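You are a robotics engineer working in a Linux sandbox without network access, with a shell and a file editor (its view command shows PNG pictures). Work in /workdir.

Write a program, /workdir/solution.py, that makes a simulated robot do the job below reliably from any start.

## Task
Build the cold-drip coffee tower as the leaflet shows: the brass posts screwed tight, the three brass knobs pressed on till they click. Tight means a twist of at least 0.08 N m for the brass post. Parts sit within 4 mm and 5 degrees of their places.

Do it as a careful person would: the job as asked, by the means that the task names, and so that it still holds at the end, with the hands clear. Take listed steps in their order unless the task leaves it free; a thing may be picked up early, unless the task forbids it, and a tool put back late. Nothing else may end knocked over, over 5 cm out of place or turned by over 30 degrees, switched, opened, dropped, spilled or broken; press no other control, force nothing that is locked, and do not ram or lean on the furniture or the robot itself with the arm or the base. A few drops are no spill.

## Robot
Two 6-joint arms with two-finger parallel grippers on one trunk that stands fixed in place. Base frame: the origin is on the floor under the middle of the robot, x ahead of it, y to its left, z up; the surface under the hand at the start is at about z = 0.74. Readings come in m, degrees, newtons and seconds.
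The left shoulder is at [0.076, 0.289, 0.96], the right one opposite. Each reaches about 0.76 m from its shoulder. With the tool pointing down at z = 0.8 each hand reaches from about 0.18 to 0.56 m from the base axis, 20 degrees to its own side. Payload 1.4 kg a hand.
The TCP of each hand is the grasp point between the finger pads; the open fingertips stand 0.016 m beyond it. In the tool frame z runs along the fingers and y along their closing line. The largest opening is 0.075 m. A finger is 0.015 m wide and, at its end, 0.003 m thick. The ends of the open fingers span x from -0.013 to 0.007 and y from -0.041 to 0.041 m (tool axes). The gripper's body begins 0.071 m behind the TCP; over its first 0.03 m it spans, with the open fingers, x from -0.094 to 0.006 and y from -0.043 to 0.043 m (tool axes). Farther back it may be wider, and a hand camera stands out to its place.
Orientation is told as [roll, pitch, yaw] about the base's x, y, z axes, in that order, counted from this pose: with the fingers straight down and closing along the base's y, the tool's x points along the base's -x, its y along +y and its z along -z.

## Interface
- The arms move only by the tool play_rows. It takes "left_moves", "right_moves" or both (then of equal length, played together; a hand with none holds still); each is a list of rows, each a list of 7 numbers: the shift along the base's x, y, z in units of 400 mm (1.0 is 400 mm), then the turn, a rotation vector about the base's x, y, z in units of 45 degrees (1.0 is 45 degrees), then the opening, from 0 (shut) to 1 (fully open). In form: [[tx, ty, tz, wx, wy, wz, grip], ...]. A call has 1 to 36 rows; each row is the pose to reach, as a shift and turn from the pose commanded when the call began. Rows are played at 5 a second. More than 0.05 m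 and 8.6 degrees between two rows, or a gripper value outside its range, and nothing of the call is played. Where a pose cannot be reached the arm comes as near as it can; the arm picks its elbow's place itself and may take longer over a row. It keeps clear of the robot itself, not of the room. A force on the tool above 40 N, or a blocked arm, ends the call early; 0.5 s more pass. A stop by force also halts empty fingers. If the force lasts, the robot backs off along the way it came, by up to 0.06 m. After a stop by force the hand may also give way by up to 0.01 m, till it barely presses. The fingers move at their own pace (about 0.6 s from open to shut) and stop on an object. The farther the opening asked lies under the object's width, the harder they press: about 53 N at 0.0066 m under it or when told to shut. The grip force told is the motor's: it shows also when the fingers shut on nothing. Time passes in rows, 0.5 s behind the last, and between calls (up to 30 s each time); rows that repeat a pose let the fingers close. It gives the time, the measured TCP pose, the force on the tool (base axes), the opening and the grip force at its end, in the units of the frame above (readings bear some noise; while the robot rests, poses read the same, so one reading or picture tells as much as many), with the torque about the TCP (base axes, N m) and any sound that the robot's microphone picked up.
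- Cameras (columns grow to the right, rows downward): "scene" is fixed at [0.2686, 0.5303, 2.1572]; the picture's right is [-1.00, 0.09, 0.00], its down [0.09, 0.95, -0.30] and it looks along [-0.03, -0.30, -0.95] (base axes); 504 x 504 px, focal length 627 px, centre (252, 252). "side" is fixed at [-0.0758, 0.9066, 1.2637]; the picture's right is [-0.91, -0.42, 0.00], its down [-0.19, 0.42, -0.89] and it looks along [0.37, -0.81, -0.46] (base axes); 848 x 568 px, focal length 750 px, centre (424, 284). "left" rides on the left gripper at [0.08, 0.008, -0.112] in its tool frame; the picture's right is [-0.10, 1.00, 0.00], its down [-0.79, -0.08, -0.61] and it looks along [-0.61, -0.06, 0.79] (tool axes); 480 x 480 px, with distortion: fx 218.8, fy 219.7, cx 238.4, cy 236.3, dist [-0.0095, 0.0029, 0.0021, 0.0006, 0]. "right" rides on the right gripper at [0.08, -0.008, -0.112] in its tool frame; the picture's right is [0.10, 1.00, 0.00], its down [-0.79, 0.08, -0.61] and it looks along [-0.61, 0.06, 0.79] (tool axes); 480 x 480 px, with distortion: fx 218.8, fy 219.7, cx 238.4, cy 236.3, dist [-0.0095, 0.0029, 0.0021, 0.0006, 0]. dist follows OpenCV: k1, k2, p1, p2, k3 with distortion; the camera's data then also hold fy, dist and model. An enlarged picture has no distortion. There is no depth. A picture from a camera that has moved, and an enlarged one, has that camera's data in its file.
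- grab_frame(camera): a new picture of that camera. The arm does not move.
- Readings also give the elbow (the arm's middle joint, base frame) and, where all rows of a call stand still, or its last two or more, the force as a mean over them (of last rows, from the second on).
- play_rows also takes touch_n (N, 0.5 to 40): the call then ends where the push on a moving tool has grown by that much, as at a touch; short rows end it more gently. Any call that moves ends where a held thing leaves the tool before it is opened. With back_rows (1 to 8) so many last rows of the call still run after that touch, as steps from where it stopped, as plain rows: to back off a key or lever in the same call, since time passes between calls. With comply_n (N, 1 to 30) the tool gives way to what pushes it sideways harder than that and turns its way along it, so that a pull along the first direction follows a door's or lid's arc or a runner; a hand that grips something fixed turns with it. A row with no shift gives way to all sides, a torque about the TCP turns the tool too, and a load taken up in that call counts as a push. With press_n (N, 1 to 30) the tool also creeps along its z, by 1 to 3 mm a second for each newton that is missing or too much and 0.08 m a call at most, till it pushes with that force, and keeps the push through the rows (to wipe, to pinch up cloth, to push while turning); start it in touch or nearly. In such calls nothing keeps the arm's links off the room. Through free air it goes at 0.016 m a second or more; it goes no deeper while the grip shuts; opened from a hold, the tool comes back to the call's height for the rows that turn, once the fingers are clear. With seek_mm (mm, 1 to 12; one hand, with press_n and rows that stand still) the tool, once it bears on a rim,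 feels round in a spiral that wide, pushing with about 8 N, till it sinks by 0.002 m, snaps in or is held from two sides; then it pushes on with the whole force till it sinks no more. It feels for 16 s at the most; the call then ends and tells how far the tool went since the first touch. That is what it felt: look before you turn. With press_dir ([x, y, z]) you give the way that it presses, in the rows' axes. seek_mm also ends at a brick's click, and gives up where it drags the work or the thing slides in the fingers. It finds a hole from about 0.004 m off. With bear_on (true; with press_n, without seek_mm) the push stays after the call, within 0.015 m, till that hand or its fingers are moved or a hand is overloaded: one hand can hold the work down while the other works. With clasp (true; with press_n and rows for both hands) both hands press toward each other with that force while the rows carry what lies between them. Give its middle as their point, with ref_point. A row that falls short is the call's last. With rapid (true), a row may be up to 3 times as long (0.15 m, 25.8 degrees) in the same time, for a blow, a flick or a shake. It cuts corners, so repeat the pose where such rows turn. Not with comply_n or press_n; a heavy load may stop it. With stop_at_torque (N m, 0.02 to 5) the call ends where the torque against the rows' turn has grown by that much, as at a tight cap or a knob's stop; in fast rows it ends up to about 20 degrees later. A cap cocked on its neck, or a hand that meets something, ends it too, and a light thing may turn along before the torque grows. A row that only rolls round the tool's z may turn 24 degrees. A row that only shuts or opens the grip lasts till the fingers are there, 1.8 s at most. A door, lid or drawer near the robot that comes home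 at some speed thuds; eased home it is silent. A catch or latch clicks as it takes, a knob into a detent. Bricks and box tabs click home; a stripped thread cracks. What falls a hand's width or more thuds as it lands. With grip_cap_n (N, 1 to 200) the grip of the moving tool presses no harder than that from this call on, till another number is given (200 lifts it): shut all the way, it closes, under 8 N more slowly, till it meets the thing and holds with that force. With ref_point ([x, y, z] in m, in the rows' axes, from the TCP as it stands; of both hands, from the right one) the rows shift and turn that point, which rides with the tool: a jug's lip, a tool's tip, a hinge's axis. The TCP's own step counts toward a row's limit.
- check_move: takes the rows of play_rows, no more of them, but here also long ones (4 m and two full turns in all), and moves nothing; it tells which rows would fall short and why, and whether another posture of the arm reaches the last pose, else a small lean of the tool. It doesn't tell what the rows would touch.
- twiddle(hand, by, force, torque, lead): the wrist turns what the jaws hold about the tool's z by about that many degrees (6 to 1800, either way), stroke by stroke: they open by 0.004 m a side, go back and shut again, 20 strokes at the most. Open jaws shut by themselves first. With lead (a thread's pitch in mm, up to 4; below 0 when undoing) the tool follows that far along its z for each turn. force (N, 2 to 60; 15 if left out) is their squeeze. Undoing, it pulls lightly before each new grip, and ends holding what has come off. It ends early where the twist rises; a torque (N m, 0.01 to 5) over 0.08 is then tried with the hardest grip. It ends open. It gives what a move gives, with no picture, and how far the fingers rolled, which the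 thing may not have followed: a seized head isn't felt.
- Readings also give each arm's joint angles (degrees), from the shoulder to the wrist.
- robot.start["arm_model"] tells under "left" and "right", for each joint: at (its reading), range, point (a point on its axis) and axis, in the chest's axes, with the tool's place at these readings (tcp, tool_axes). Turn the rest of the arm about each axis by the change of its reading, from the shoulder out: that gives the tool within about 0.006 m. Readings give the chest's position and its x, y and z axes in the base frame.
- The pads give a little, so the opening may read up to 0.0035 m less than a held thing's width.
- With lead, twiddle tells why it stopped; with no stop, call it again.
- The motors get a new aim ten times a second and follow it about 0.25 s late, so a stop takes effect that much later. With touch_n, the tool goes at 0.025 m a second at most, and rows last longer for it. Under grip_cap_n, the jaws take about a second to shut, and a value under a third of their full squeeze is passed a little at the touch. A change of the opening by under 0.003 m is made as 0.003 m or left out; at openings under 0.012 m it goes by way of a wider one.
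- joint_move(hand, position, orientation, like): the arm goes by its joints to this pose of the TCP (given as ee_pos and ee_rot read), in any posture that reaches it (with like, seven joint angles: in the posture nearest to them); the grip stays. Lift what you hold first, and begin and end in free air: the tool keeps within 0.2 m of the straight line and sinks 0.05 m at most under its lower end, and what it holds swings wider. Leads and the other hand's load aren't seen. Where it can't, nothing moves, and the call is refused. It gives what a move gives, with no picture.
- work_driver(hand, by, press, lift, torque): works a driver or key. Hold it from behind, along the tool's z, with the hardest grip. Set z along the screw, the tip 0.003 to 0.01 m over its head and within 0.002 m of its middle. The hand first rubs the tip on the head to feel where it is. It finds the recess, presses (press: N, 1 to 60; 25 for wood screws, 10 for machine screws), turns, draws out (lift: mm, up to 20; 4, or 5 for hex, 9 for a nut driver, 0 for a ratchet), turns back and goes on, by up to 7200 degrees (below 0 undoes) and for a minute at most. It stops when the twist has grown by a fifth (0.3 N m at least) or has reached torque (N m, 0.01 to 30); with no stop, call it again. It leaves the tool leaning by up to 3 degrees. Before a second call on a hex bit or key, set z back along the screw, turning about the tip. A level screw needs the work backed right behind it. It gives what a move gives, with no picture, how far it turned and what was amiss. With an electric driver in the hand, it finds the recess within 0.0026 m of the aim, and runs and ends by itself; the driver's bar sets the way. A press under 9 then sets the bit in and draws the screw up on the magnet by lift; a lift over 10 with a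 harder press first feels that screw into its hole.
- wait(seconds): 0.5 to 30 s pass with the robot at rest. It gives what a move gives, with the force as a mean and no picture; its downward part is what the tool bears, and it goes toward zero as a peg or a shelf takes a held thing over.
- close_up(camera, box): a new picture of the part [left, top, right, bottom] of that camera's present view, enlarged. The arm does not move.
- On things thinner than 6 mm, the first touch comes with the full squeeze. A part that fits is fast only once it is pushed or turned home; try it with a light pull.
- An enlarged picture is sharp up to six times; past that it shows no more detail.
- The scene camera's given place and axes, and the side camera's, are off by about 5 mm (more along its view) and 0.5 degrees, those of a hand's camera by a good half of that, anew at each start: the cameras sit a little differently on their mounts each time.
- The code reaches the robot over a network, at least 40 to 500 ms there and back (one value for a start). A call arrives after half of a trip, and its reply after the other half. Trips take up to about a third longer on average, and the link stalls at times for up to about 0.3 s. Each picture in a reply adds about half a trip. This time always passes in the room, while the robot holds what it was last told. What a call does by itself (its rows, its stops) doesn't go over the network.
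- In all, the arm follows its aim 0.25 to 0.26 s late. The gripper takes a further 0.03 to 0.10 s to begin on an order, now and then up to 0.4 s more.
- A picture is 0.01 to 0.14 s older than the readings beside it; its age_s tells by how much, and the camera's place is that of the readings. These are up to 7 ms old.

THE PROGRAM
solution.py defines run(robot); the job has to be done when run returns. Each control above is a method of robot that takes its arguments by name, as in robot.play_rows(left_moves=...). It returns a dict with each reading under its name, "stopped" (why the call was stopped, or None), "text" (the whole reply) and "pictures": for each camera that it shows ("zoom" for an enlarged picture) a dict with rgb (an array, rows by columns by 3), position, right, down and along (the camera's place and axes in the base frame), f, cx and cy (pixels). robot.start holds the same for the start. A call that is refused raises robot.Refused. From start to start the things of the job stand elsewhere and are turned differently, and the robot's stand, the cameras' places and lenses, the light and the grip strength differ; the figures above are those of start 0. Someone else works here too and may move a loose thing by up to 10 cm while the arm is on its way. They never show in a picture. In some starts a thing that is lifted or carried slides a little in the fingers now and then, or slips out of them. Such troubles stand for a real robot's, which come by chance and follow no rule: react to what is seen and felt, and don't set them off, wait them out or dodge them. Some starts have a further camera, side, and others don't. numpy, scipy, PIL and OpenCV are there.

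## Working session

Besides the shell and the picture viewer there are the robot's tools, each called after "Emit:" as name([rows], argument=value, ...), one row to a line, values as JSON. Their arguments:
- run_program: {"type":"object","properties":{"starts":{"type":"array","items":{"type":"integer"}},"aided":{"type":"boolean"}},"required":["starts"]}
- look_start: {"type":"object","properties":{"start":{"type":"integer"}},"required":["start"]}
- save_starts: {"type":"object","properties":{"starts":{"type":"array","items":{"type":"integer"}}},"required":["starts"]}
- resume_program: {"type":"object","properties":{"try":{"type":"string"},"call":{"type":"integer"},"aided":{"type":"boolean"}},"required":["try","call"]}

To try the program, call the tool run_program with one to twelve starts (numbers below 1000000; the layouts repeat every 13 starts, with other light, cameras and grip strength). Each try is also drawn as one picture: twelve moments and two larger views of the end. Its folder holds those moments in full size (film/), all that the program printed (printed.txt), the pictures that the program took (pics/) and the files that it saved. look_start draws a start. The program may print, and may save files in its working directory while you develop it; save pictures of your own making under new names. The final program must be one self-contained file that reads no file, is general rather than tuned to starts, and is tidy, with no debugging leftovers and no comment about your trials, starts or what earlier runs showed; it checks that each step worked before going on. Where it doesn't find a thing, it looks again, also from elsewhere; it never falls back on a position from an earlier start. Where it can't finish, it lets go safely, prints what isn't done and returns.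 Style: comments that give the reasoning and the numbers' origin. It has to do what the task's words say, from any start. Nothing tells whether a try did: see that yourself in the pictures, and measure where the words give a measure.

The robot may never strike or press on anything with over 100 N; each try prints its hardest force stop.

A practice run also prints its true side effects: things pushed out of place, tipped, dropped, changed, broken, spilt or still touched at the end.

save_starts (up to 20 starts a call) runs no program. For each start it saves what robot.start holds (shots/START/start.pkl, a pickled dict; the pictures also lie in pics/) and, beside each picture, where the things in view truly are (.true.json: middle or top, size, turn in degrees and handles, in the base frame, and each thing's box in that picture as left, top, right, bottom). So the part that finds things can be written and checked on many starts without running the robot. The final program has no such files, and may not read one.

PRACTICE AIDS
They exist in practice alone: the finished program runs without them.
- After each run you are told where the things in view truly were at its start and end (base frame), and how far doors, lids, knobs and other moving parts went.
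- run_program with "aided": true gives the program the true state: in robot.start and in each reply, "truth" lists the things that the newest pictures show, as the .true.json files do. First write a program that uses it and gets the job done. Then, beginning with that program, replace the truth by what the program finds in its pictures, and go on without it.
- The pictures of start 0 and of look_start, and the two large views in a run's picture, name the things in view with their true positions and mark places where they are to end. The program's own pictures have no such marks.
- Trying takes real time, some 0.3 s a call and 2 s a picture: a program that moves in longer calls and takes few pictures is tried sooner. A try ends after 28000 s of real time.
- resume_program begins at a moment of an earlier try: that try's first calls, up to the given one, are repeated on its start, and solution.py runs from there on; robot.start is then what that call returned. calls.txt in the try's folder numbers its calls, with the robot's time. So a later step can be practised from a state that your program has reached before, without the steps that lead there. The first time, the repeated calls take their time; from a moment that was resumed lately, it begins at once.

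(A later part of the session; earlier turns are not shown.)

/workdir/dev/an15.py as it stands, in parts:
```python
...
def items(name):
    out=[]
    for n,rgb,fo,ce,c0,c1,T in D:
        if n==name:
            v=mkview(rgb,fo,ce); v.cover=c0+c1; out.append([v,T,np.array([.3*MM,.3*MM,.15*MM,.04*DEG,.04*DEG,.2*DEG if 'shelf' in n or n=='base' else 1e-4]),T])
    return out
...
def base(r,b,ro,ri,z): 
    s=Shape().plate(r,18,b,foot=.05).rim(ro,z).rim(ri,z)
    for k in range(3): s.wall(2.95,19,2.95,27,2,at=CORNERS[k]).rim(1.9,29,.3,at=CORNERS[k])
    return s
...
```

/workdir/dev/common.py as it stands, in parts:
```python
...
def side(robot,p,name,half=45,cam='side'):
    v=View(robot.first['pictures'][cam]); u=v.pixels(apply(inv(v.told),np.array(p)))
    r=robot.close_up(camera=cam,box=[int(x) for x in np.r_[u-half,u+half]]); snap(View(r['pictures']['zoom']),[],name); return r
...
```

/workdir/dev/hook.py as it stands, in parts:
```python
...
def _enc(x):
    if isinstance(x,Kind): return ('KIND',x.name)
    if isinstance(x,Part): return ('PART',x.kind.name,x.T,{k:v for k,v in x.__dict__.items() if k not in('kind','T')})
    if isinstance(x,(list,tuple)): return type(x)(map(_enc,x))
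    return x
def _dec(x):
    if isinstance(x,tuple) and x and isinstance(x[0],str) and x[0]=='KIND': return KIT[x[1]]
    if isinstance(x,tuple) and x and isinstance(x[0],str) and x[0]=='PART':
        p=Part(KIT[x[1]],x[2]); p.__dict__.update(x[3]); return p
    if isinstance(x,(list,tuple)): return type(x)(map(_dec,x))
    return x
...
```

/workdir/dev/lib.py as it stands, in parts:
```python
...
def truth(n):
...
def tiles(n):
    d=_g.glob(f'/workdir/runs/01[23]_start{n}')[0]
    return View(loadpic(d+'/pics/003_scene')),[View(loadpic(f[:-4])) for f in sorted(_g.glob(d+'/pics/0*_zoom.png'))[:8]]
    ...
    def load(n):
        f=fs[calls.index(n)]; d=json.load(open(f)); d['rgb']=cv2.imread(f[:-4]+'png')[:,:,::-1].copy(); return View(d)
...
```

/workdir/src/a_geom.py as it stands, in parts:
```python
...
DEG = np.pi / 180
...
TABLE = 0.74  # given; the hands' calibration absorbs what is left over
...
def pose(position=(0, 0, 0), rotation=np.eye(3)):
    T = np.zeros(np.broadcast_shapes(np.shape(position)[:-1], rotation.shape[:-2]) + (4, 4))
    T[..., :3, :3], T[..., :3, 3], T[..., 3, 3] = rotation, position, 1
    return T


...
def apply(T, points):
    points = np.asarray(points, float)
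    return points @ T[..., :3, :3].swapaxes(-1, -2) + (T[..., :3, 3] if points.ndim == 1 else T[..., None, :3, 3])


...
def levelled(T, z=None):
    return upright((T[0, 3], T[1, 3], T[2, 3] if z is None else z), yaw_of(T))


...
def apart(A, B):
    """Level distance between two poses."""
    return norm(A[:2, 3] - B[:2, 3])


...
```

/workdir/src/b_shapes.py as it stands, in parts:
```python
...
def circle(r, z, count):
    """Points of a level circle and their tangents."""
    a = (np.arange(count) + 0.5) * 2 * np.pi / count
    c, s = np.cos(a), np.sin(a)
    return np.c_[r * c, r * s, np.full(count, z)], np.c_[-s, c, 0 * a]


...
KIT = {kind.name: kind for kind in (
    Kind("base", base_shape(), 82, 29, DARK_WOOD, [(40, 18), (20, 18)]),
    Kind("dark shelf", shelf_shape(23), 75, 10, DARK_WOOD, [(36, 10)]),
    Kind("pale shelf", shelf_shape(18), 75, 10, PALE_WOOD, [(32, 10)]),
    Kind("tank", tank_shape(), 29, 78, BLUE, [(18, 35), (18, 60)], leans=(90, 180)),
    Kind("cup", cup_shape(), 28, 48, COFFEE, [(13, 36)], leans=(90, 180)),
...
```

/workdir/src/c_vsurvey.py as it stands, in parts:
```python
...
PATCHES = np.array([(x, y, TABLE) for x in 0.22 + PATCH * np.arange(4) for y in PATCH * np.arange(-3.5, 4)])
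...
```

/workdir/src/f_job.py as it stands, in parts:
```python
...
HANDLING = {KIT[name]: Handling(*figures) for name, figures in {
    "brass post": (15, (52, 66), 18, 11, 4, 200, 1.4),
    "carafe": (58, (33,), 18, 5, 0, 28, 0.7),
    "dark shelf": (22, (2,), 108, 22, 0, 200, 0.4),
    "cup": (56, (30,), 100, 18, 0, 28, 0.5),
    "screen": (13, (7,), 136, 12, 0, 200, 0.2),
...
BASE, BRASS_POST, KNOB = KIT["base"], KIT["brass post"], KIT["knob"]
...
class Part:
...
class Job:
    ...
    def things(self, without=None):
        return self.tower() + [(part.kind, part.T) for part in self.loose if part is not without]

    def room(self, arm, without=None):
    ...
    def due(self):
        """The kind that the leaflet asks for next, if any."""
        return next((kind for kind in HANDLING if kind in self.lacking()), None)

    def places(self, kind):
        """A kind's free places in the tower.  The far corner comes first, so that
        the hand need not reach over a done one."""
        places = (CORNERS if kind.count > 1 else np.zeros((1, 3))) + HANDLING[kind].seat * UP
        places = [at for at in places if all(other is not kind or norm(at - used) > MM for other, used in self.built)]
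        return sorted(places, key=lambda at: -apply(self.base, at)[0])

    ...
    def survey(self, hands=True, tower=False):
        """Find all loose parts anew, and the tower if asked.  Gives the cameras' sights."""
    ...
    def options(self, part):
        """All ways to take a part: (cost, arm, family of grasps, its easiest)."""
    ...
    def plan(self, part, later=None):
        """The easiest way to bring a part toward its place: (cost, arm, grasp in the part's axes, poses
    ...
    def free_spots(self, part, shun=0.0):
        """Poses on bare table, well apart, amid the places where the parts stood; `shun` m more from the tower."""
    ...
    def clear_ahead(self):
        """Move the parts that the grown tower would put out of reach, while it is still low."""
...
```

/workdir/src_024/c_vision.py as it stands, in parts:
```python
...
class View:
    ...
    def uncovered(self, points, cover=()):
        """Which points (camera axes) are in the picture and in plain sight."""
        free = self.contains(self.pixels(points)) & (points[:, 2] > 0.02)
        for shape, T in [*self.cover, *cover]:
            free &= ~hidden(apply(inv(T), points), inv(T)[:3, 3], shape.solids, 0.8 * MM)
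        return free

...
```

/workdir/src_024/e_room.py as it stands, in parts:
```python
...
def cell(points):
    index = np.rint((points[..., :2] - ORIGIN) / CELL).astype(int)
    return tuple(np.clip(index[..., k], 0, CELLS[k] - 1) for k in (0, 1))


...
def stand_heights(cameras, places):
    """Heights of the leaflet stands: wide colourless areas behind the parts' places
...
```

```bash
cd /workdir && sed -n 431,881p src/f_job.py
```

```text
        """How far above its seat a part is brought in; the carafe comes down between the posts."""
        return 0.13 if kind.name == "carafe" else max(HANDLING[kind].entry + 0.02, rise_of(kind, grasp))

    def options(self, part):
        """All ways to take a part: (cost, arm, family of grasps, its easiest)."""
        kind, T, found = part.kind, part.T, []
        support = max(apply(T, kind.hull)[:, 2].min(), TABLE)
        for arm in self.arms:
            room = self.room(arm, part)
            for tilt, family in part.grasps():
                cost = room.ease(arm, T @ family, rise_of(kind, family[0], T), opening_for(part.width()), support)
                found.append((cost.min() + (tilt / (45 * DEG) - 0.3) ** 2, arm, family, family[cost.argmin()]))
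        return found

    def plan(self, part, later=None):
        """The easiest way to bring a part toward its place: (cost, arm, grasp in the part's axes, poses
        on the table to put it down and take it anew, or None).  With `later`, the job as it
        will stand then, the part is only to be put where it will be handy."""
        if tumbled(part.T):
            return self.plan_righting(part)
        kind, handling, options, then = part.kind, HANDLING[part.kind], self.options(part), later or self
        seat = self.base @ pose(then.places(kind)[0])
        support = seat[2, 3] + handling.entry * (not kind.plate)
        rooms = {(job, arm): job.room(arm, part) for job in {self, then} for arm in self.arms}
        puts = [rooms[then, arm].ease(arm, seat @ family, self.approach(kind, grasp), handling.release, support).min()
                for _, arm, family, grasp in options]
        plans = [(np.inf if later else take + put, arm, grasp, None) for (take, arm, _, grasp), put in zip(options, puts)]
        if min(plan[0] for plan in plans) > 2 and len(spots := self.free_spots(part)):
            takes = [option[0] for option in options]
            there = {job: [rooms[job, arm].ease(arm, spots[:, None] @ family, rise_of(kind, grasp),
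                                                opening_for(handling.width), TABLE).min(1)
                           if take < min(takes) + 3 or put < min(puts) + 3 else np.full(len(spots), np.inf)
                           for (take, arm, family, grasp), put in zip(options, puts)] for job in {self, then}}
            onward = np.min([cost + put for cost, put in zip(there[then], puts)], axis=0) + 1.5  # for the extra handling
            plans += [(take + min(cost + onward), arm, grasp, rests(kind, spots[np.argmin(cost + onward)]))
                      for (take, arm, _, grasp), cost in zip(options, there[self])]
        return min(plans, key=lambda plan: plan[0])

    def plan_righting(self, part):
        """The same for a part that has tumbled.  The hand pitches it by a right angle or so and
        puts it down; failing that it only lays it where that will be easier."""
        kind, lean, spots = part.kind, lean_of(part.T), self.free_spots(part)
        steps = [(90 * DEG, 0)] if lean > 160 * DEG else [(0.0, 0), (RIGHTING[kind][2], 0.5)]
        rooms, plans = {arm: self.room(arm, part) for arm in self.arms}, [(np.inf, None, None, None)]
        for take, arm, _, grasp in self.options(part):
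            held = squared(kind, grasp)
            for (goal, extra), sense in product([*steps, (lean, 6)], (1, -1)):
                rest = kind.resting(sense * goal)
                if take < np.inf and len(spots) and apply(rest @ held, finger_points(0))[:, 2].min() > MM:
                    poses = rests(kind, spots, sense * goal)
                    cost = rooms[arm].ease(arm, poses @ held, rise_of(kind, held, rest), opening_for(part.width()), TABLE)
                    plans.append((take + extra + cost.min(), arm, grasp, poses[cost.min(1).argmin()]))
        return min(plans, key=lambda plan: plan[0])

    def free_spots(self, part, shun=0.0):
        """Poses on bare table, well apart, amid the places where the parts stood; `shun` m more from the tower."""
        grid, extent = cell_points(5).reshape(-1, 3), part.kind.extent(part.T)
        grid = grid[(grid[:, :2] @ self.area[:, :2].T + self.area[:, 2]).max(1) < -extent / 2]
        bare = np.uint8(self.room(self.arms[0], part).heights < TABLE + MM)
        free = np.minimum(CELL * cv2.distanceTransform(bare, cv2.DIST_L2, 3)[cell(grid)],
                          norm(grid - self.base[:3, 3], axis=1) - BASE.radius - shun) - extent
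        spots = []
        while len(spots) < 14 and free.max() > 0.015:
            spots.append(grid[free.argmax()])
            free[norm(grid - spots[-1], axis=1) < 0.06] = 0
        return upright(np.reshape(spots, (-1, 3)), yaw_of(part.T) * part.kind.plate)

    # Handling

    def descend(self, arm, goal, rise):
        """Take the open hand straight down to `goal` from `rise` above it."""
        arm.vet(goal)
        arm.settle(raised(goal, rise), PAD, 1.5 * MM, tries=3)
        arm.move(goal, 0.06)

    def grip(self, arm, goal, part, force):
        """Settle the open hand at `goal` and close it on a part."""
        error = arm.settle(goal, PAD, 1.0 * MM, height=0.7, tries=6)
        error > 1.5 * MM and LOG('  settle', error * 1e3)
        if error > 5 * MM:
            raise Trouble(f"the fingers do not get round the {part.kind.name}")
        arm.grip(0, grip_cap_n=force)
        STATUS(arm, '  gripped')
        if abs(arm.width - part.width()) > 5 * MM:
            raise Trouble(f"the fingers did not get the {part.kind.name}")

    def pick(self, part, later=None):
        """Take a part up.  Gives the poses to put it down at, if it cannot go straight to its place."""
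        kind, handling = part.kind, HANDLING[part.kind]
        for _ in range(4):
            cost, arm, grasp, poses = self.plan(part, later)
            if cost == np.inf:
                raise Trouble(f"no grasp of the {kind.name} suits both its places")
            LOG('PICK', kind.name, arm.side, 'cost %.2f tilt %.0f' % (cost, np.arcsin(-(part.T @ grasp)[2, 0]) / DEG), part.T[:3, 3] * 1e3, 'lean %.0f' % (lean_of(part.T) / DEG), '' if poses is None else 'to lean %.0f' % (lean_of(poses[0]) / DEG))
            rise = rise_of(kind, grasp, part.T)
            self.travel(arm, raised(part.T @ grasp, rise), opening_for(part.width()))
            before, part.T = part.T, self.locate(arm, part)
            if apart(before, part.T) < 8 * MM and norm(offset(before, part.T)[3:]) < 8 * DEG:
                break
        else:
            raise Trouble(f"the {kind.name} is seen differently each time")
        self.descend(arm, part.T @ grasp, rise)
        self.grip(arm, part.T @ grasp, part, handling.grip)
        # The closing pads bring the part to their middle.
        H = inv(arm.tool()) @ part.T
        H[1, 3] = inv(grasp)[1, 3] if kind.plate else H[1, 3] - apply(H, apply(grasp, PAD))[1]
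        self.held, self.pending, arm.load = Hold(arm, part, inv(squared(kind, inv(H)))), None, handling.weight
        arm.move(raised(arm.tool(), rise), 0.05)
        STATUS(arm, '  lifted')
        return poses

    def set_down(self, poses):
        """Put the held part on the table, at the easiest of these poses."""
        hold = self.held
        arm, part, kind = hold.arm, hold.part, hold.part.kind
        self.sight_held()
        rise = max(map(hold.rise, poses[::max(len(poses) - 1, 1)]), default=0)
        cost = self.room(arm, part).ease(arm, poses @ inv(hold.H), rise, opening_for(hold.width), TABLE)
        if cost.min(initial=np.inf) == np.inf:
            raise Trouble(f"there is no room to put the {kind.name} down")
        spot = poses[cost.argmin()]
        LOG('SET DOWN', kind.name, spot[:3, 3] * 1e3, cost.min(), 'tilt %.0f' % (np.arcsin(-(spot @ inv(hold.H))[2, 0]) / DEG))
        self.travel(arm, raised(spot @ inv(hold.H), rise))
        self.sight_held()
        goal, foot = spot @ inv(hold.H), hold.H[:3, 3]
        arm.vet(goal)
        arm.move(raised(goal, 8 * MM), 0.06)
        arm.settle(raised(goal, 6 * MM), foot, 1.5 * MM, tries=4)
        arm.move(raised(goal, -6 * MM), 0.015)  # heights are known to about 4 mm
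        T = arm.tool() @ hold.H
        STATUS(arm, f'  set {offset(spot, T) * U6}')
        if lean_of(T) < 60 * DEG:  # it falls upright about its lowest point
            low = kind.hull[apply(T, kind.hull)[:, 2].argmin()]
            T = levelled(upright(apply(T, low), yaw_of(T)) @ pose(-low), TABLE)
        self.let_go(T, opening_for(hold.width))

    def aim(self, seat):
        """The tool pose that puts the held part on `seat` (tower axes)."""
        hold, at = self.held, seat[:3, 3]
        kind = hold.part.kind
        view = self.sight_held(apply(self.base @ seat, circle(kind.radius + 8 * MM, 0, 12)[0]))
        goal = self.sight_tower(hold.arm, at, view) @ seat
        below, its_place = self.built[-1]
        if kind.name in ("screen", "lid"):  # they go into a part that has play itself
            cover = [(kind.bulk, inv(view.pose) @ hold.part.T), (self.tower_shape(), inv(view.pose) @ goal @ inv(seat))]
            fit = self.sight_seated(view, below, goal @ pose(its_place - at), cover)
            LOG('  into', below.name, round(fit.score, 2), offset(goal @ pose(its_place - at), view.pose @ fit.T) * U6)
            goal[:2, 3] += 0.7 * (apply(view.pose @ fit.T, at - its_place) - goal[:3, 3])[:2]
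        return goal @ inv(hold.H)

    def insert(self, at):
        """Bring the held part to its place `at` in the tower."""
        hold = self.held
        arm, kind = hold.arm, hold.part.kind
        handling, approach = HANDLING[kind], self.approach(kind, inv(hold.H))
        self.sight_held()
        seats = rests(kind, pose(at))
        cost = self.room(arm, hold.part).ease(arm, self.base @ seats @ inv(hold.H), approach, handling.release,
                                              TABLE + at[2] + handling.entry * (not kind.plate))
        if cost.min() == np.inf:
            raise Trouble(f"the {kind.name} cannot be set in as it is held")
        seat = seats[cost.argmin()]
        self.travel(arm, raised(self.base @ seat @ inv(hold.H), approach))
        self.sight_held()
        self.sight_tower(arm, at + 0.1 * UP * (kind.name == "carafe"))
        arm.vet(self.base @ seat @ inv(hold.H))
        arm.move(raised(self.base @ seat @ inv(hold.H), handling.entry + 7 * MM), 0.06)
        for out, side in SEARCH:
            goal = self.aim(seat)
            ahead = arm.bearing(goal[:3, 3])
            if self.lower(goal, out * heading(ahead) + side * heading(ahead + 90 * DEG)):
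                return
            arm.move(raised(goal, handling.entry + 5 * MM), 0.04)
        raise Trouble(f"the {kind.name} does not go in")

    def lower(self, goal, aside):
        """One go at bringing the held part down to its seat.  The push stays at a few
        newtons: more would bend the wrist aside, drag the tower or turn the part in the pads."""
        arm, kind, foot = self.held.arm, self.held.part.kind, self.held.H[:3, 3]
        handling = HANDLING[kind]

        def over():
            return apply(arm.tool(), foot) - apply(goal, foot)
        # It starts from where the shoulder's arc meets the entry 3 mm farther down.
        arc = arm.jacobian(arm.q, foot)[:3, 1]
        arm.settle(pose(aside + 3 * MM * arc / arc[2]) @ raised(goal, handling.entry), foot,
                   lever=0.06 if kind.plate else 0.005, tries=8)
        LOG('  land', (over() - arc / arc[2] * (over()[2] - handling.entry)) @ upright(yaw=arm.bearing(goal[:3, 3]))[:3, :3] * 1e3)
        for depth in (8 * MM, 13 * MM):
            arm.nod(foot, handling.entry - depth - over()[2])
            LOG('   dip', over() @ upright(yaw=arm.bearing(goal[:3, 3]))[:3, :3] * 1e3)
            if over()[2] < handling.entry - 3 * MM:
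                break
        else:
            return False
        push = 0.0
        while (here := over())[2] > handling.rest + 1.5 * MM and push < 4:
            # A pin leads a slim part; the others have play and are steered to the middle.
            stay = pose(here * (1, 1, 0) * (kind.count > 1))
            arm.move(raised(stay @ goal, max(here[2] - 8 * MM, handling.rest - 2 * MM)), 0.015, push=push)
            STATUS(arm, f'   down {push} {over() @ upright(yaw=arm.bearing(goal[:3, 3]))[:3, :3] * 1e3}')
            if over()[2] > here[2] - 1.2 * MM:
                push += 2.5 if over()[2] > handling.rest + 3 * MM else np.inf
        return over()[2] < min(handling.rest + 3 * MM, handling.entry - 2.5 * MM)

    def press(self, arm, heard):
        """Push the gripped knob straight down, harder step by step, till more snaps than `heard` are heard."""
        q, start = arm.q, arm.tool()
        # The pads hold about 28 N, which takes a command of 35.  The robot takes
        # a joint for blocked that trails its command by 12 degrees.
        most = min(35, 12 * DEG / abs(arm.jacobian(q)[2] / STIFFNESS).max())
        for push in [*np.linspace(8, most, 1 + int(most / 4)), most - 5, most]:
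            if arm.snaps > heard or not arm.trace([q] * 2, push=push):
                break
            STATUS(arm, f'  push {push:.0f} {(arm.tool() - start)[:3, 3] * 1e3}')
        arm.move(raised(start, -MM))
        return arm.snaps > heard

    def press_home(self, part, at):
        """Take a knob that stands on its pin anew and press it.  At a tilt of
        10 degrees the push runs through the wrist and does not bend it."""
        opening, options = opening_for(part.width()), []
        for arm in self.arms:
            room = self.room(arm, part)
            for tilt in DEG * np.arange(0, 36, 5):
                tools = pose(at) @ grasps(KNOB, tilt, 6 * MM)[0]
                cost = room.ease(arm, self.base @ tools, 0.03, opening, TABLE + at[2]) + (tilt / (12 * DEG) - 0.8) ** 2
                options.append((cost.min(), arm, tools[cost.argmin()]))
        cost, arm, tool = min(options, key=lambda option: option[0])
        if cost == np.inf:
            raise Trouble("neither hand can press the knob")
        LOG('PRESS HOME', arm.side, cost, np.arcsin(-tool[2, 0]) / DEG)
        self.travel(arm, raised(self.base @ tool, 0.03), opening)
        goal = self.sight_tower(arm, at) @ tool
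        self.descend(arm, goal, 0.03)
        self.grip(arm, goal, part, HANDLING[KNOB].grip)
        snapped = self.press(arm, arm.snaps)
        arm.grip(opening)
        arm.move(raised(goal, 0.03), 0.05)
        return snapped, arm

    def let_go(self, T, opening):
        """Open the hand over a part that rests at T, and rise clear of it."""
        hold, self.held = self.held, None
        rise = hold.rise(hold.arm.tool() @ hold.H)
        hold.arm.load, hold.part.T = 0.0, T
        hold.arm.grip(opening)
        hold.arm.move(raised(hold.arm.tool(), rise), 0.06)

    def sits(self, arm, at):
        """Whether the pending part sits at its place; till it is fast it may stand 5 mm proud."""
        part, kind = self.pending, self.pending.kind
        view = arm.look(outline(kind, self.base @ pose(at), 0.012))
        tower = self.sight_tower(arm, at + kind.height / 2 * UP, view)
        cover = [(self.tower_shape(), inv(view.pose) @ tower)]
        fit = self.sight_seated(view, kind, tower @ pose(at), cover)
        if fit.score < 0.35:  # it may lie askew
            fit = view.find(kind.shape, inv(view.pose) @ tower @ pose(at), 0.02,
                            leeway_of(kind, 6 * MM, 8 * MM, 8 * DEG), cover, count=6)
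        off = offset(tower @ pose(at), view.pose @ fit.T)
        SNAP(view, [(kind.shape, fit.T, cover)], f'inspect {fit.score:.2f}')
        LOG('INSPECT', kind.name, round(fit.score, 2), off * U6)
        if fit.score < 0.35:
            self.pending = None
            raise Lost(f"the {kind.name} is not seen in the tower")
        part.T = self.base @ pose(at) @ nudge(off)
        return norm(off[:2]) < 3.5 * MM and abs(off[2]) < (3 if part.fast else 8) * MM and norm(off[3:]) < 4 * DEG

    def tighten(self, part, at):
        """Screw a standing brass post down, clockwise, stroke by stroke."""
        opening, options = opening_for(part.width()), []
        for arm in self.arms:
            room, post = self.room(arm, part), levelled(self.base @ pose(at))
            post = upright(post[:3, 3], arm.bearing(post[:3, 3]) + np.pi)
            for tilt in TILTS:
                family = grasps(BRASS_POST, tilt, 0.062)[0]
                easy = room.ease(arm, post @ family, 0.065, opening, TABLE) < 2
                runs = np.flatnonzero(np.diff(np.r_[0, easy, 0])).reshape(-1, 2)
                options += [(min(b - a, 19) - 8 * abs(tilt - 10 * DEG) + (arm is self.last), arm, tilt, yaw_of(post) + YAWS[[b - 1, a]])
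                            for a, b in runs if b - a > 3]
        if not options:
            raise Trouble("neither hand can turn the brass post")
        _, arm, tilt, (first, last) = max(options, key=lambda option: option[0])
        LOG('TIGHTEN', arm.side, tilt / DEG, (first - last) / DEG)
        grasp, total = grasps(BRASS_POST, tilt, 0.062)[0][0], 0.0

        def at_post(tower, yaw):
            return upright(apply(tower, at + 2 * MM * UP), yaw) @ grasp
        self.travel(arm, raised(at_post(self.base, first), 0.065), opening)
        tower = self.sight_tower(arm, at + 0.03 * UP)
        self.descend(arm, at_post(tower, first), 0.065)
        steps = np.linspace(0, last - first, 2 + int((first - last) / (7.5 * DEG)))[1:]
        tight = False
        while total < 2400 * DEG:
            tower = self.sight_tower(arm, at + 0.03 * UP)
            self.grip(arm, at_post(tower, first), part, 30)
            start, centre = arm.tool(), apply(arm.tool(), PAD)
            path = arm.solve(raised(turned(start, centre, steps), steps / (2 * np.pi) * MM))[0]
            # The thread has about four turns.  Toward its end the twist is read every
            # 30 degrees, as going on with a tight post would turn the loose base.
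            for piece in np.array_split(path, 1 + (total > 950 * DEG) * (len(path) // 4)):
                arm.trace(piece, push=1.0)
                total += abs(steps[0]) * len(piece)
                STATUS(arm, f'  stroke {total / DEG:.0f} lag {(arm.command - arm.q) / DEG}')
                if arm.moment[2] > 0.15:
                    break
            # Friction adds up to 0.08 N m to the reading, so 0.18 proves the 0.08 asked for.
            if arm.moment[2] > 0.13 or total > 1300 * DEG:
                arm.send([arm.command], grip_cap_n=45)
                arm.trace(arm.solve(turned(arm.tool(), centre, DEG * np.array([-2, -4])))[0], push=1.0)
                STATUS(arm, f'  proof lag {(arm.command - arm.q) / DEG}')
                tight = arm.moment[2] > 0.18
            arm.grip(opening)
            if tight:
                break
            back = np.linspace(first + steps[np.argmin(norm(path - arm.q, axis=1))], first, 2 + len(steps) // 2)[1:]
            arm.trace(arm.solve(at_post(tower, back))[0], rapid=True)
        arm.move(raised(arm.tool(), 0.065), 0.06)
        return tight, arm

    # The steps

    def clear_ahead(self):
        """Move the parts that the grown tower would put out of reach, while it is still low."""
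        for part in self.loose:
            later, earlier = copy(self), list(HANDLING)[:list(HANDLING).index(part.kind)]
            later.built = self.built + [(kind, at) for kind in earlier for at in self.places(kind)]
            later.loose = [other for other in self.loose if other.kind not in earlier]
            then, now = (min(option[0] for option in job.options(part)) for job in (later, self))
            then > 1.5 and LOG('ahead', part.kind.name, then, now)
            if then > now + 3 and self.plan(part, later)[0] < np.inf:
                self.set_down(self.pick(part, later))

    def make_room(self, part):
        """Move a neighbour away that keeps the fingers from a part."""
        for other in sorted(self.loose, key=lambda other: apart(other.T, part.T))[1:4]:
            without = copy(self)
            without.loose = [rest for rest in self.loose if rest is not other]
            if without.plan(part)[0] < np.inf and self.plan(other, self)[0] < np.inf:
                return self.set_down(self.pick(other, self))

    def bring(self, kind, at):
        """Fetch a part of this kind and let go of it at its place.  Gives the arm."""
        parts = [self.pending] if self.pending else [part for part in self.loose if part.kind is kind]
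        if not parts:
            raise Lost(f"no {kind.name} is to be seen")
        cost, part = min(((self.plan(part)[0], part) for part in parts), key=lambda choice: choice[0])
        if cost == np.inf and not self.pending:
            self.make_room(part)
        for _ in range(5):
            poses = self.pick(part)
            if poses is None:
                break
            self.set_down(poses)
        else:
            raise Trouble(f"the {kind.name} cannot be brought to the tower")
        arm = self.last = self.held.arm
        heard = arm.snaps
        self.insert(at)
        self.pending = part
        if kind is KNOB:
            part.fast = self.press(arm, heard)
        self.let_go(self.base @ pose(at), HANDLING[kind].release)
        return arm

    def return_to(self, at):
        """Bring a hand over the pending part, to look at it.  Gives the arm."""
        part = self.pending
        part.T = self.base @ pose(at)
        cost, arm, _, grasp = min(self.options(part), key=lambda option: option[0])
        if cost == np.inf:
            raise Trouble(f"neither hand gets to the {part.kind.name}")
        self.travel(arm, raised(part.T @ grasp, rise_of(part.kind, grasp)), opening_for(part.width()))
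        return arm

    def fit_part(self, kind, at):
        """One step of the leaflet, or what a setback has left of it."""
        if not (self.pending and self.sits(self.return_to(at), at)):
            if not self.sits(self.bring(kind, at), at):
                raise Trouble(f"the {kind.name} does not sit right")
        part = self.pending
        if not part.fast:
            part.fast, arm = (self.tighten if kind is BRASS_POST else self.press_home)(part, at)
            if not (self.sits(arm, at) and part.fast):
                part.fast = False
                raise Trouble(f"the {kind.name} does not get fast")
        self.loose.remove(part)
        self.built.append((kind, at))
        self.pending = None

    def free_hands(self, trouble=None):
        """After a setback: draw the hand back, and put down what it still holds."""
        hold = self.held
        if hold and hold.empty():
            part, self.held, hold.arm.load = hold.part, None, 0.0
            self.fallen.add(part.kind)
            # What falls from just over its place may well have landed on it.
            seat = self.base @ pose(self.places(part.kind)[0])
            if part.kind is self.due() and apart(hold.arm.tool() @ hold.H, seat) < 0.015:
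                self.pending = part
            else:
                self.loose.remove(part)
        for arm in self.arms:
            if not self.parked(arm):
                if arm.opening == 0 and not self.held:
                    arm.grip(min(arm.width + 9 * MM, FULL))
                if self.room(arm).clearance(arm, arm.q, arm.width) < 0.02:
                    arm.move(raised(arm.tool(), 0.065), 0.05)
        if self.held:
            self.pending, spots = None, self.free_spots(hold.part, 0.1 * isinstance(trouble, TowerLost))
            poses = np.stack([rests(hold.part.kind, spots, lean) for lean in {0.0, hold.lean}])
            self.set_down(poses.reshape(-1, 4, 4))

    def persist(self, step):
        """Do a step; after a setback put things in order and try again, seven times at most."""
        trouble, doubt = None, None
        for _ in range(8):
            try:
                if trouble:
                    self.free_hands(trouble)
                if doubt and self.area is not None:
                    self.fallen.add(self.due())
                    self.survey(tower=isinstance(doubt, TowerLost))
                doubt = None
                return step()
            except Trouble as error:
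                LOG('!! SETBACK', repr(error))
                trouble = error
                if isinstance(error, Lost) and not isinstance(doubt, TowerLost):
                    doubt = error
        raise trouble

    def work(self):
        for arm in self.arms:
            arm.jump(arm.solve(self.parking(arm))[0])
        self.persist(self.get_ready)
        self.persist(self.clear_ahead)
        self.build()

    def build(self):
        while kind := self.due():
            CHECKPOINT(self, f'{len(self.built):02d}')
            at = self.places(kind)[0]
            self.persist(lambda: self.fit_part(kind, at))

    def leave(self):
        """End with empty hands, clear of the tower."""
        try:
            self.persist(lambda: (self.free_hands(), *map(self.park, self.arms)))
        except Trouble as trouble:
            print(f"The hands could not be cleared: {trouble}.")
```

```bash
cd /workdir && cat dev/plan_all.py; echo -----; cat dev/lib.py; echo ----; cat dev/an38.py; echo ----; cat dev/an40.py; ls dev
```

```text
exec(open('/workdir/dev/lib.py').read())
import sys
class R: pass
for n in map(int,sys.argv[1:]):
    r=R(); r.start=pickle.load(open(f'shots/{n%13}/start.pkl','rb')); job=Job(r)
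    full,ts=tiles(26+n); S=[(v,PATCHES[v.uncovered(apply(inv(v.pose),PATCHES))]) for v in ts]
    job.scene_sights=lambda:S; DUMP=lambda *a:0; job.survey(False,True); job.stands=stand_heights([S],[T[:3,3] for _,T in job.things()]); job.shift=(job.base[:3,3]-dict(truth(n))['base'][:3,3])
    job.rack=[p.T[:3,3] for p in job.loose if p.kind.floor>TABLE]
    job.area=ConvexHull([T[:2,3] for _,T in job.things()]).equations
    H=job.room(job.arms[0]).heights; cv2.imwrite(f'/tmp/m{n:02d}.png',cv2.applyColorMap(np.uint8(np.clip((H[100:520,80:720]-.74)/.3,0,1)**.5*255),cv2.COLORMAP_JET)[::-1,::-1])
    out=[]; t0=time.time()
    for kind,h in HANDLING.items():
        for at in sorted((CORNERS if kind.count>1 else np.zeros((1,3)))+h.seat*UP,key=lambda at:-apply(job.base,at)[0]):
            ps=[(job.plan(p,job.base@pose(at)),p) for p in job.loose if p.kind is kind]
            if ps:
                pl,p=min(ps,key=lambda x:x[0][0]); job.loose.remove(p)
                (pl[0]>1) and out.append(f"{kind.name[:2]+kind.name[-2:]}:"+(f"{pl[1].side[0]}{lean_of(pl[2]@pose(rotation=DOWN))/DEG:.0f}/{pl[0]:.1f}{'' if pl[4] is None else 'STAGE'}" if pl[0]<np.inf else 'XXXX'))
            job.built.append((kind,at))
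    print(n,' '.join(out),'%.0fs'%(time.time()-t0))
-----
import glob as _g
for _f in sorted(_g.glob('/workdir/src/[a-z]_*.py'))+['/workdir/dev/hook.py']: exec(compile(open(_f).read(),_f,'exec'))
NAMES={'tower base':'base','glass carafe':'carafe','grounds cup':'cup','drip screen':'screen','blue water tank':'tank','tank lid':'lid','brass knob':'knob'}
def tpose(t):
    n=NAMES.get(t['name'],t['name']); T=upright((*t['centre'][:2],t['foot_top_z'][0]),(t['yaw']+90)*DEG)
    if n=='base' or 'shelf' in n: T=T@pose((-.015,0,0))
    return n,T
def mkview(rgb,focal,centre):
    return View(dict(rgb=rgb,f=focal[0],fy=focal[1],cx=centre[0]+.5,cy=centre[1]+.5,right=[1,0,0],down=[0,1,0],along=[0,0,1],position=[0,0,0]))
def fit_dims(make,par,items,rounds=4,spans=(1.2,.8,.5),free=None):
    """items: [view,T,leeway,prior]; par in mm"""
    names=free or list(par)
    for rd in range(rounds):
        A=np.eye(len(names))/2.**2; g=np.zeros(len(names)); S=make(**par); qs=[]
        for it in items:
            v,T,lee,prior=it[:4]
            f=v.refine(S,T,lee,spans=spans,prior=prior); it[1]=T=f.T; qs.append(f.score)
            P,W,u,n=v.edges(S,T); eye=inv(T)[:3,3]; P0=S.edges(eye)[0]
            idx=np.linalg.norm(P[:,None]-P0[None],axis=2).argmin(1)
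            sc=v.focal[0]*MM/apply(T,P)[:,2]; sp=np.maximum(spans[0]*sc,1.5); r,st=v.nearest_edges(u,n,sp)
            w=W*st**2/(4*((.15*sc)**2+.16))/(1+(2*r/sp)**2)**2
            Jp=np.stack([((v.pixels(apply(T@nudge(e*1e-5),P))-u)*n).sum(1)/1e-5 for e in np.eye(6)],1); cols=[]
            for k in names:
                P1=make(**dict(par,**{k:par[k]+1e-4})).edges(eye)[0]
                cols.append(((v.pixels(apply(T,P1[idx]))-u)*n).sum(1)/1e-4 if len(P1)==len(P0) else 0*r)
            Js=np.stack(cols,1); Pi=np.diag(1/np.array(lee)**2)
            Hi=np.linalg.inv(Jp.T@(Jp*w[:,None])+Pi); C=Js.T@(Jp*w[:,None])
            A+=Js.T@(Js*w[:,None])-C@Hi@C.T; g+=Js.T@(w*r)-C@Hi@(Jp.T@(w*r)-Pi@offset(prior,T))
        for k,x in zip(names,np.linalg.solve(A,g)): par[k]+=float(x)
    print({k:round(par[k],2) for k in names},'q',round(np.mean(qs),3),'sd',np.sqrt(np.diag(np.linalg.inv(A))))
    return par
import json
def loadpic(p):
    d=json.load(open(p+'.json')); d['rgb']=cv2.imread(p+'.png')[:,:,::-1].copy(); return d
def truth(n):
    out={}
    for m in (n%13,n%13+13):
        for f in _g.glob(f'/workdir/shots/{m}/pics/*.true.json'):
            t=json.load(open(f)); t=t if isinstance(t,list) else t['things']
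            for x in t:
                k,T=tpose(x)
                if k in SHAPES: out[(k,*np.round(T[:2,3],2))]=(k,T)
    res=[]
    for k,T in out.values():
        if not any(k==k2 and apart(T,T2)<.01 for k2,T2 in res): res.append((k,T))
    return res
def tiles(n):
    d=_g.glob(f'/workdir/runs/01[23]_start{n}')[0]
    return View(loadpic(d+'/pics/003_scene')),[View(loadpic(f[:-4])) for f in sorted(_g.glob(d+'/pics/0*_zoom.png'))[:8]]
def callpics(run):
    """call number -> picture dict"""
    import json
    calls=[int(l.split()[0]) for l in open(f'/workdir/runs/{run}/calls.txt') if 'close_up' in l]
    fs=sorted(_g.glob(f'/workdir/runs/{run}/pics/*_zoom.json'),key=lambda f:int(os.path.basename(f).split('_')[0]))
    assert len(calls)==len(fs),(len(calls),len(fs))
    def load(n):
        f=fs[calls.index(n)]; d=json.load(open(f)); d['rgb']=cv2.imread(f[:-4]+'png')[:,:,::-1].copy(); return View(d)
    return load
----
exec(open('/workdir/dev/lib.py').read())
def loadcams(path):
    out=[]
    for c in pickle.load(open(path,'rb')):
        S=[]
        for rgb,f,ce,P,p in c:
            v=mkview(rgb,f,ce); v.rgb=rgb; v.pose=P; S.append((v,p))
        out.append(S)
    return out
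if __name__=='__main__':
  for run in sys.argv[1:]:
    n=int(run.split('start')[1]); C=loadcams(f'runs/{run}/cams.pkl'); th=truth(n); w={k:k.count for k in KIT.values()}
    TR=[(c,*t[:3]) for c,S in enumerate(C) for t in detect(S,w,[])]
    b=max((t for t in TR if t[3] is BASE),key=lambda t:t[1]); sh=b[2][:2,3]-dict(th)['base'][:2,3]; out=[]; used=set()
    for name,S in th:
        m=[0,0,0]
        for i,(c,merit,T,k) in enumerate(TR):
            if k.name==name and norm(T[:2,3]-sh-S[:2,3])<.015: m[c]=max(m[c],merit); used.add(i)
        if m[0]<.45 or max(m[1:])<.45: out.append(f'{name}@{S[0,3]:.2f},{S[1,3]:.2f}:{m[0]:.2f}/{max(m[1:]):.2f}')
    print(n,' '.join(out),'| false',[f'{c}{k.name}@{T[0,3]:.2f},{T[1,3]:.2f}:{m:.2f}' for i,(c,m,T,k) in enumerate(TR) if i not in used and m>.27],flush=True)
----
exec(open('/workdir/dev/an38.py').read().split("if __name__")[0])
C=loadcams('runs/024_start54/cams2.pkl')
P=np.array([.390,-.186,.77]); ims=[]
for c,S in enumerate(C):
    for v,p in S:
        u=v.pixels(apply(inv(v.pose),P))
        if v.contains(u):
            s=v.focal[0]/apply(inv(v.pose),P)[2]; h=int(.09*s); im=cv2.getRectSubPix(v.rgb,(2*h,2*h),tuple(map(float,u)))[:,:,::-1]
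            im=cv2.resize(im,(330,330)); cv2.putText(im,f'{c} {p[0][:2]}',(3,14),0,.45,(0,0,255),1); ims.append(im)
ims+=[ims[0]*0]*(-len(ims)%4)
cv2.imwrite('pics/a.png',np.vstack([np.hstack(ims[i:i+4]) for i in range(0,len(ims),4)]))
an1.py
an10.py
an11.py
an12.py
an13.py
an14.py
an15.py
an16.py
an17.py
an18.py
an19.py
an2.py
an20.py
an21.py
an22.py
an23.py
an24.py
an3.py
an30.py
an31.py
an32.py
an33.py
an34.py
an35.py
an36.py
an37.py
an38.py
an39.py
an4.py
an40.py
an41.py
an42.py
an5.py
an6.py
an7.py
an8.py
an9.py
ba.pkl
common.py
ed.py
exp1.py
exp2.py
exp3.py
exp4.py
exp5.py
exp6.py
exp7.py
exp8.py
hook.py
jl.py
kin0.py
lg.sh
lib.py
m_41.py
m_chk.py
m_dip.py
m_fric.py
m_short.py
main.py
mont.py
names.py
plan_all.py
poses1.pkl
shapefit.py
stat.py
vis0.py
```

```bash
cd /workdir && cat > dev/plan_all.py <<'EOF'
exec(open('/workdir/dev/lib.py').read())
import sys
class R: pass
def mkjob(n):
    f=f'/tmp/job{n}.pkl'
    r=R(); r.start=pickle.load(open(f'shots/{n%13}/start.pkl','rb')); job=Job(r)
    if os.path.exists(f):
        job.__dict__.update({k:_dec(v) for k,v in pickle.load(open(f,'rb')).items()}); return job
    full,ts=tiles(26+n); S=[(v,PATCHES[v.uncovered(apply(inv(v.pose),PATCHES))]) for v in ts]
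    job.scene_sights=lambda:S; job.survey(False,True); job.stands=stand_heights([S],[T[:3,3] for _,T in job.things()]); job.shift=(job.base[:3,3]-dict(truth(n))['base'][:3,3])
    for a in job.arms: a.errors[:3]=job.shift
    have={k:sum(p.kind is k for p in job.loose) for k in HANDLING}
    for name,T in truth(n):
        k=KIT[name]
        if k in have and have[k]<k.count and not any(apart(p.T,pose(job.shift)@T)<.02 for p in job.loose): job.loose.append(Part(k,levelled(pose(job.shift)@T,k.floor))); print('added',name)
    job.rack=[p.T[:3,3] for p in job.loose if p.kind.floor>TABLE]
    job.area=ConvexHull([T[:2,3] for _,T in job.things()]).equations
    pickle.dump({k:_enc(job.__dict__[k]) for k in('base','loose','rack','shift','area','stands')},open(f,'wb'))
    return job
DUMP=lambda *a:0
def tilt_of(T): return np.arcsin(-T[2,0])/DEG
if __name__=='__main__':
  for n in map(int,sys.argv[1:]):
    job=mkjob(n); out=[]; t0=time.time()
    for a in job.arms: a.errors[:3]=job.shift
    cur=[]
    def pick(part,later=None):
        cur[:]=[part]; pl=job.plan(part,later); out.append(f'AHEAD {part.kind.name} {pl[0]:.1f}'); return pl[3]
    def set_down(poses): cur[0].T=poses[0]; out.append(f'-> {poses[0][:2,3]}')
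    job.pick,job.set_down=pick,set_down
    job.clear_ahead(); t1=time.time()
    while kind:=job.due():
        at=job.places(kind)[0]
        ps=[(job.plan(p),p) for p in job.loose if p.kind is kind]
        if ps:
            pl,p=min(ps,key=lambda x:x[0][0]); job.loose.remove(p)
            (pl[0]>1) and out.append(f"{kind.name[:2]+kind.name[-2:]}:"+(f"{pl[1].side[0]}{tilt_of(pl[2]):.0f}/{pl[0]:.1f}{'' if pl[3] is None else 'STAGE'}" if pl[0]<np.inf else 'XXXX'))
        else: out.append('missing '+kind.name)
        job.built.append((kind,at))
    print(n,' '.join(out),'%.0fs+%.0fs'%(t1-t0,time.time()-t1),flush=True)
EOF
(timeout 560 python3 dev/plan_all.py 0 1 2 3 4 5 6 > /tmp/p1.txt 2>&1 &) ; timeout 560 python3 dev/plan_all.py 7 8 9 10 11 12 > /tmp/p2.txt 2>&1; sleep 20; cat /tmp/p1.txt /tmp/p2.txt
```

```text
0 AHEAD knob 2.4 -> [ 0.25 -0.24] blst:l-0/3.4STAGE blst:l-22/4.7STAGE blst:l-22/4.2 14s+23s
1 cafe:r45/3.1STAGE 8s+13s
2  9s+14s
3 cafe:r45/3.0STAGE 9s+13s
4  9s+14s
5  9s+13s
7 cafe:r30/1.2 knob:l30/1.6 10s+16s
8 cafe:r37/2.7STAGE 8s+13s
9 knob:l52/1.4 8s+12s
10 AHEAD knob 4.6 -> [ 0.48 -0.16] cafe:r45/2.9STAGE cuup:r60/2.8 10s+13s
11 cafe:l30/1.2 9s+14s
12  9s+14s
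```

```bash
cd /workdir && cat /tmp/p1.txt | tail -2; cat > dev/an43.py <<'EOF'
exec(open('/workdir/dev/plan_all.py').read().split("if __name__")[0])
for n in map(int,sys.argv[1:]):
    job=mkjob(n)
    for a in job.arms: a.errors[:3]=job.shift
    H=job.room(job.arms[0]).heights; im=cv2.applyColorMap(np.uint8(np.clip((H-.74)/.3,0,1)**.5*255),cv2.COLORMAP_JET)
    for p in job.loose:
        if p.kind is KNOB:
            for s in job.free_spots(p): c=cell(s[:3,3]); cv2.circle(im,(int(c[1]),int(c[0])),3,(255,255,255),-1)
            break
    cv2.imwrite(f'/tmp/m{n:02d}.png',im[100:520,80:720][::-1,::-1])
    print(n,job.base[:3,3],job.shift)
    for p in job.loose:
        o=job.options(p); c=min(o,key=lambda x:x[0]); print('  ',p.kind.name,p.T[:3,3],'%.1f'%c[0],c[1].side,'%.0f'%tilt_of(c[3]))
EOF
python3 dev/an43.py 0 10; python3 -c "
import cv2,numpy as np
cv2.imwrite('pics/a.png',np.hstack([cv2.imread('/tmp/m00.png'),cv2.imread('/tmp/m10.png')]))"; grep -h "PICK\|SET DOWN" runs/024_start52/log.txt | cut -c1-120
```

```text
4  9s+14s
5  9s+13s
0 [ 0.33 -0.11  0.74] [ 0.01 -0.01  0.  ]
   pale shelf [0.31 0.42 0.74] 0.2 left -0
   black post [0.2  0.18 0.75] 2.0 left -0
   lid [ 0.35 -0.27  0.74] 0.1 right 15
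   knob [ 0.36 -0.4   0.74] 0.5 right 30
   brass post [0.25 0.18 0.75] 0.1 left 7
   black post [0.2  0.24 0.75] 4.5 left -22
   knob [ 0.2  -0.21  0.74] 0.7 right -15
   knob [0.34 0.04 0.74] 0.0 right 15
   black post [0.2  0.29 0.75] 4.0 left -22
   screen [0.21 0.04 0.74] 0.6 left -15
   dark shelf [0.38 0.17 0.74] 0.2 right 30
   brass post [0.25 0.23 0.75] 0.3 left 15
   brass post [0.25 0.29 0.75] 0.3 left 7
   carafe [ 0.25 -0.34  0.74] 0.2 right -0
   tank [ 0.42 -0.4   0.74] 0.0 right 15
   cup [ 0.46 -0.3   0.74] 0.1 right 22
10 [0.48 0.1  0.74] [-0.   -0.01  0.  ]
   pale shelf [0.67 0.43 0.74] 0.9 left 38
   black post [0.44 0.41 0.75] 0.2 left 15
   brass post [0.5  0.4  0.75] 0.2 left 22
   brass post [0.49 0.3  0.75] 0.2 left 15
   dark shelf [0.66 0.22 0.74] 0.4 left 38
   brass post [0.49 0.35 0.75] 0.2 left 22
   lid [ 0.56 -0.15  0.74] 0.1 right 22
   knob [ 0.55 -0.26  0.74] 0.1 right 15
   screen [ 0.46 -0.1   0.74] 0.0 right 15
   black post [0.43 0.3  0.75] 0.1 left 15
   cup [0.61 0.06 0.74] 0.3 left 37
   knob [ 0.46 -0.21  0.74] 0.2 right 7
   black post [0.44 0.36 0.75] 0.1 left 15
   carafe [ 0.66 -0.08  0.74] 0.6 right 45
   tank [ 0.46 -0.29  0.74] 0.0 right 15
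   knob [0.72 0.09 0.74] 2.4 left 52
[141 194] PICK brass post right cost 0.27 tilt 30 tip 66 [234.42 206.39 754.  ]
[234 383] PICK brass post right cost 0.51 tilt 38 tip 66 [235.83 258.29 754.  ]
[331 552] PICK brass post left cost 0.28 tilt 15 tip 66 [236.89 310.55 754.  ]
[431 724] PICK carafe right cost 1.08 tilt 0 tip 33 [ 239.38 -326.83  740.  ]
[470 780] PICK dark shelf left cost 0.21 tilt 15 tip 2 [362.93 195.69 740.  ]
[508 830] PICK cup right cost 0.33 tilt 23 tip 30 [ 454.17 -281.6   740.  ]
[539 874] PICK screen right cost 1.13 tilt 15 tip 7 [196.35  53.77 740.  ]
[568 907] PICK black post left cost 2.13 tilt 23 tip 50 [184.86 304.46 754.  ]
[600 959] PICK black post left cost 2.64 tilt 0 tip 50 [182.86 200.95 754.  ]
[615 987] SET DOWN black post [300. 130. 740.] 0.05135060929814362
[623 999] PICK black post right cost 0.23 tilt 23 tip 50 [297.9  131.09 740.  ]
[657 1048] PICK black post left cost 2.36 tilt 23 tip 50 [183.95 252.58 754.  ]
[689 1100] PICK pale shelf left cost 0.31 tilt 23 tip 2 [294.1 434.5 740. ]
[693 1115] PICK pale shelf left cost 0.31 tilt 23 tip 2 [284.26 438.08 739.32]
[732 1158] PICK knob right cost 0.20 tilt 23 tip 5 [323.58  63.92 740.  ]
[737 1180] PICK knob right cost 0.22 tilt 23 tip 5 [330.23  55.3  741.27]
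[772 1216] PICK knob right cost 0.38 tilt 30 tip 5 [ 346.12 -381.42  740.  ]
[812 1263] PICK knob right cost 6.41 tilt 30 tip 5 [ 188.79 -198.13  740.  ]
[847 1313] PICK tank right cost 0.35 tilt 23 tip 52 [ 410.61 -388.49  740.  ]
[920 1378] PICK tank right cost 0.35 tilt 30 tip 52 [ 453.19 -370.51  740.  ]
[949 1419] PICK lid right cost 0.42 tilt 30 tip 16 [ 334.89 -251.33  740.  ]
```

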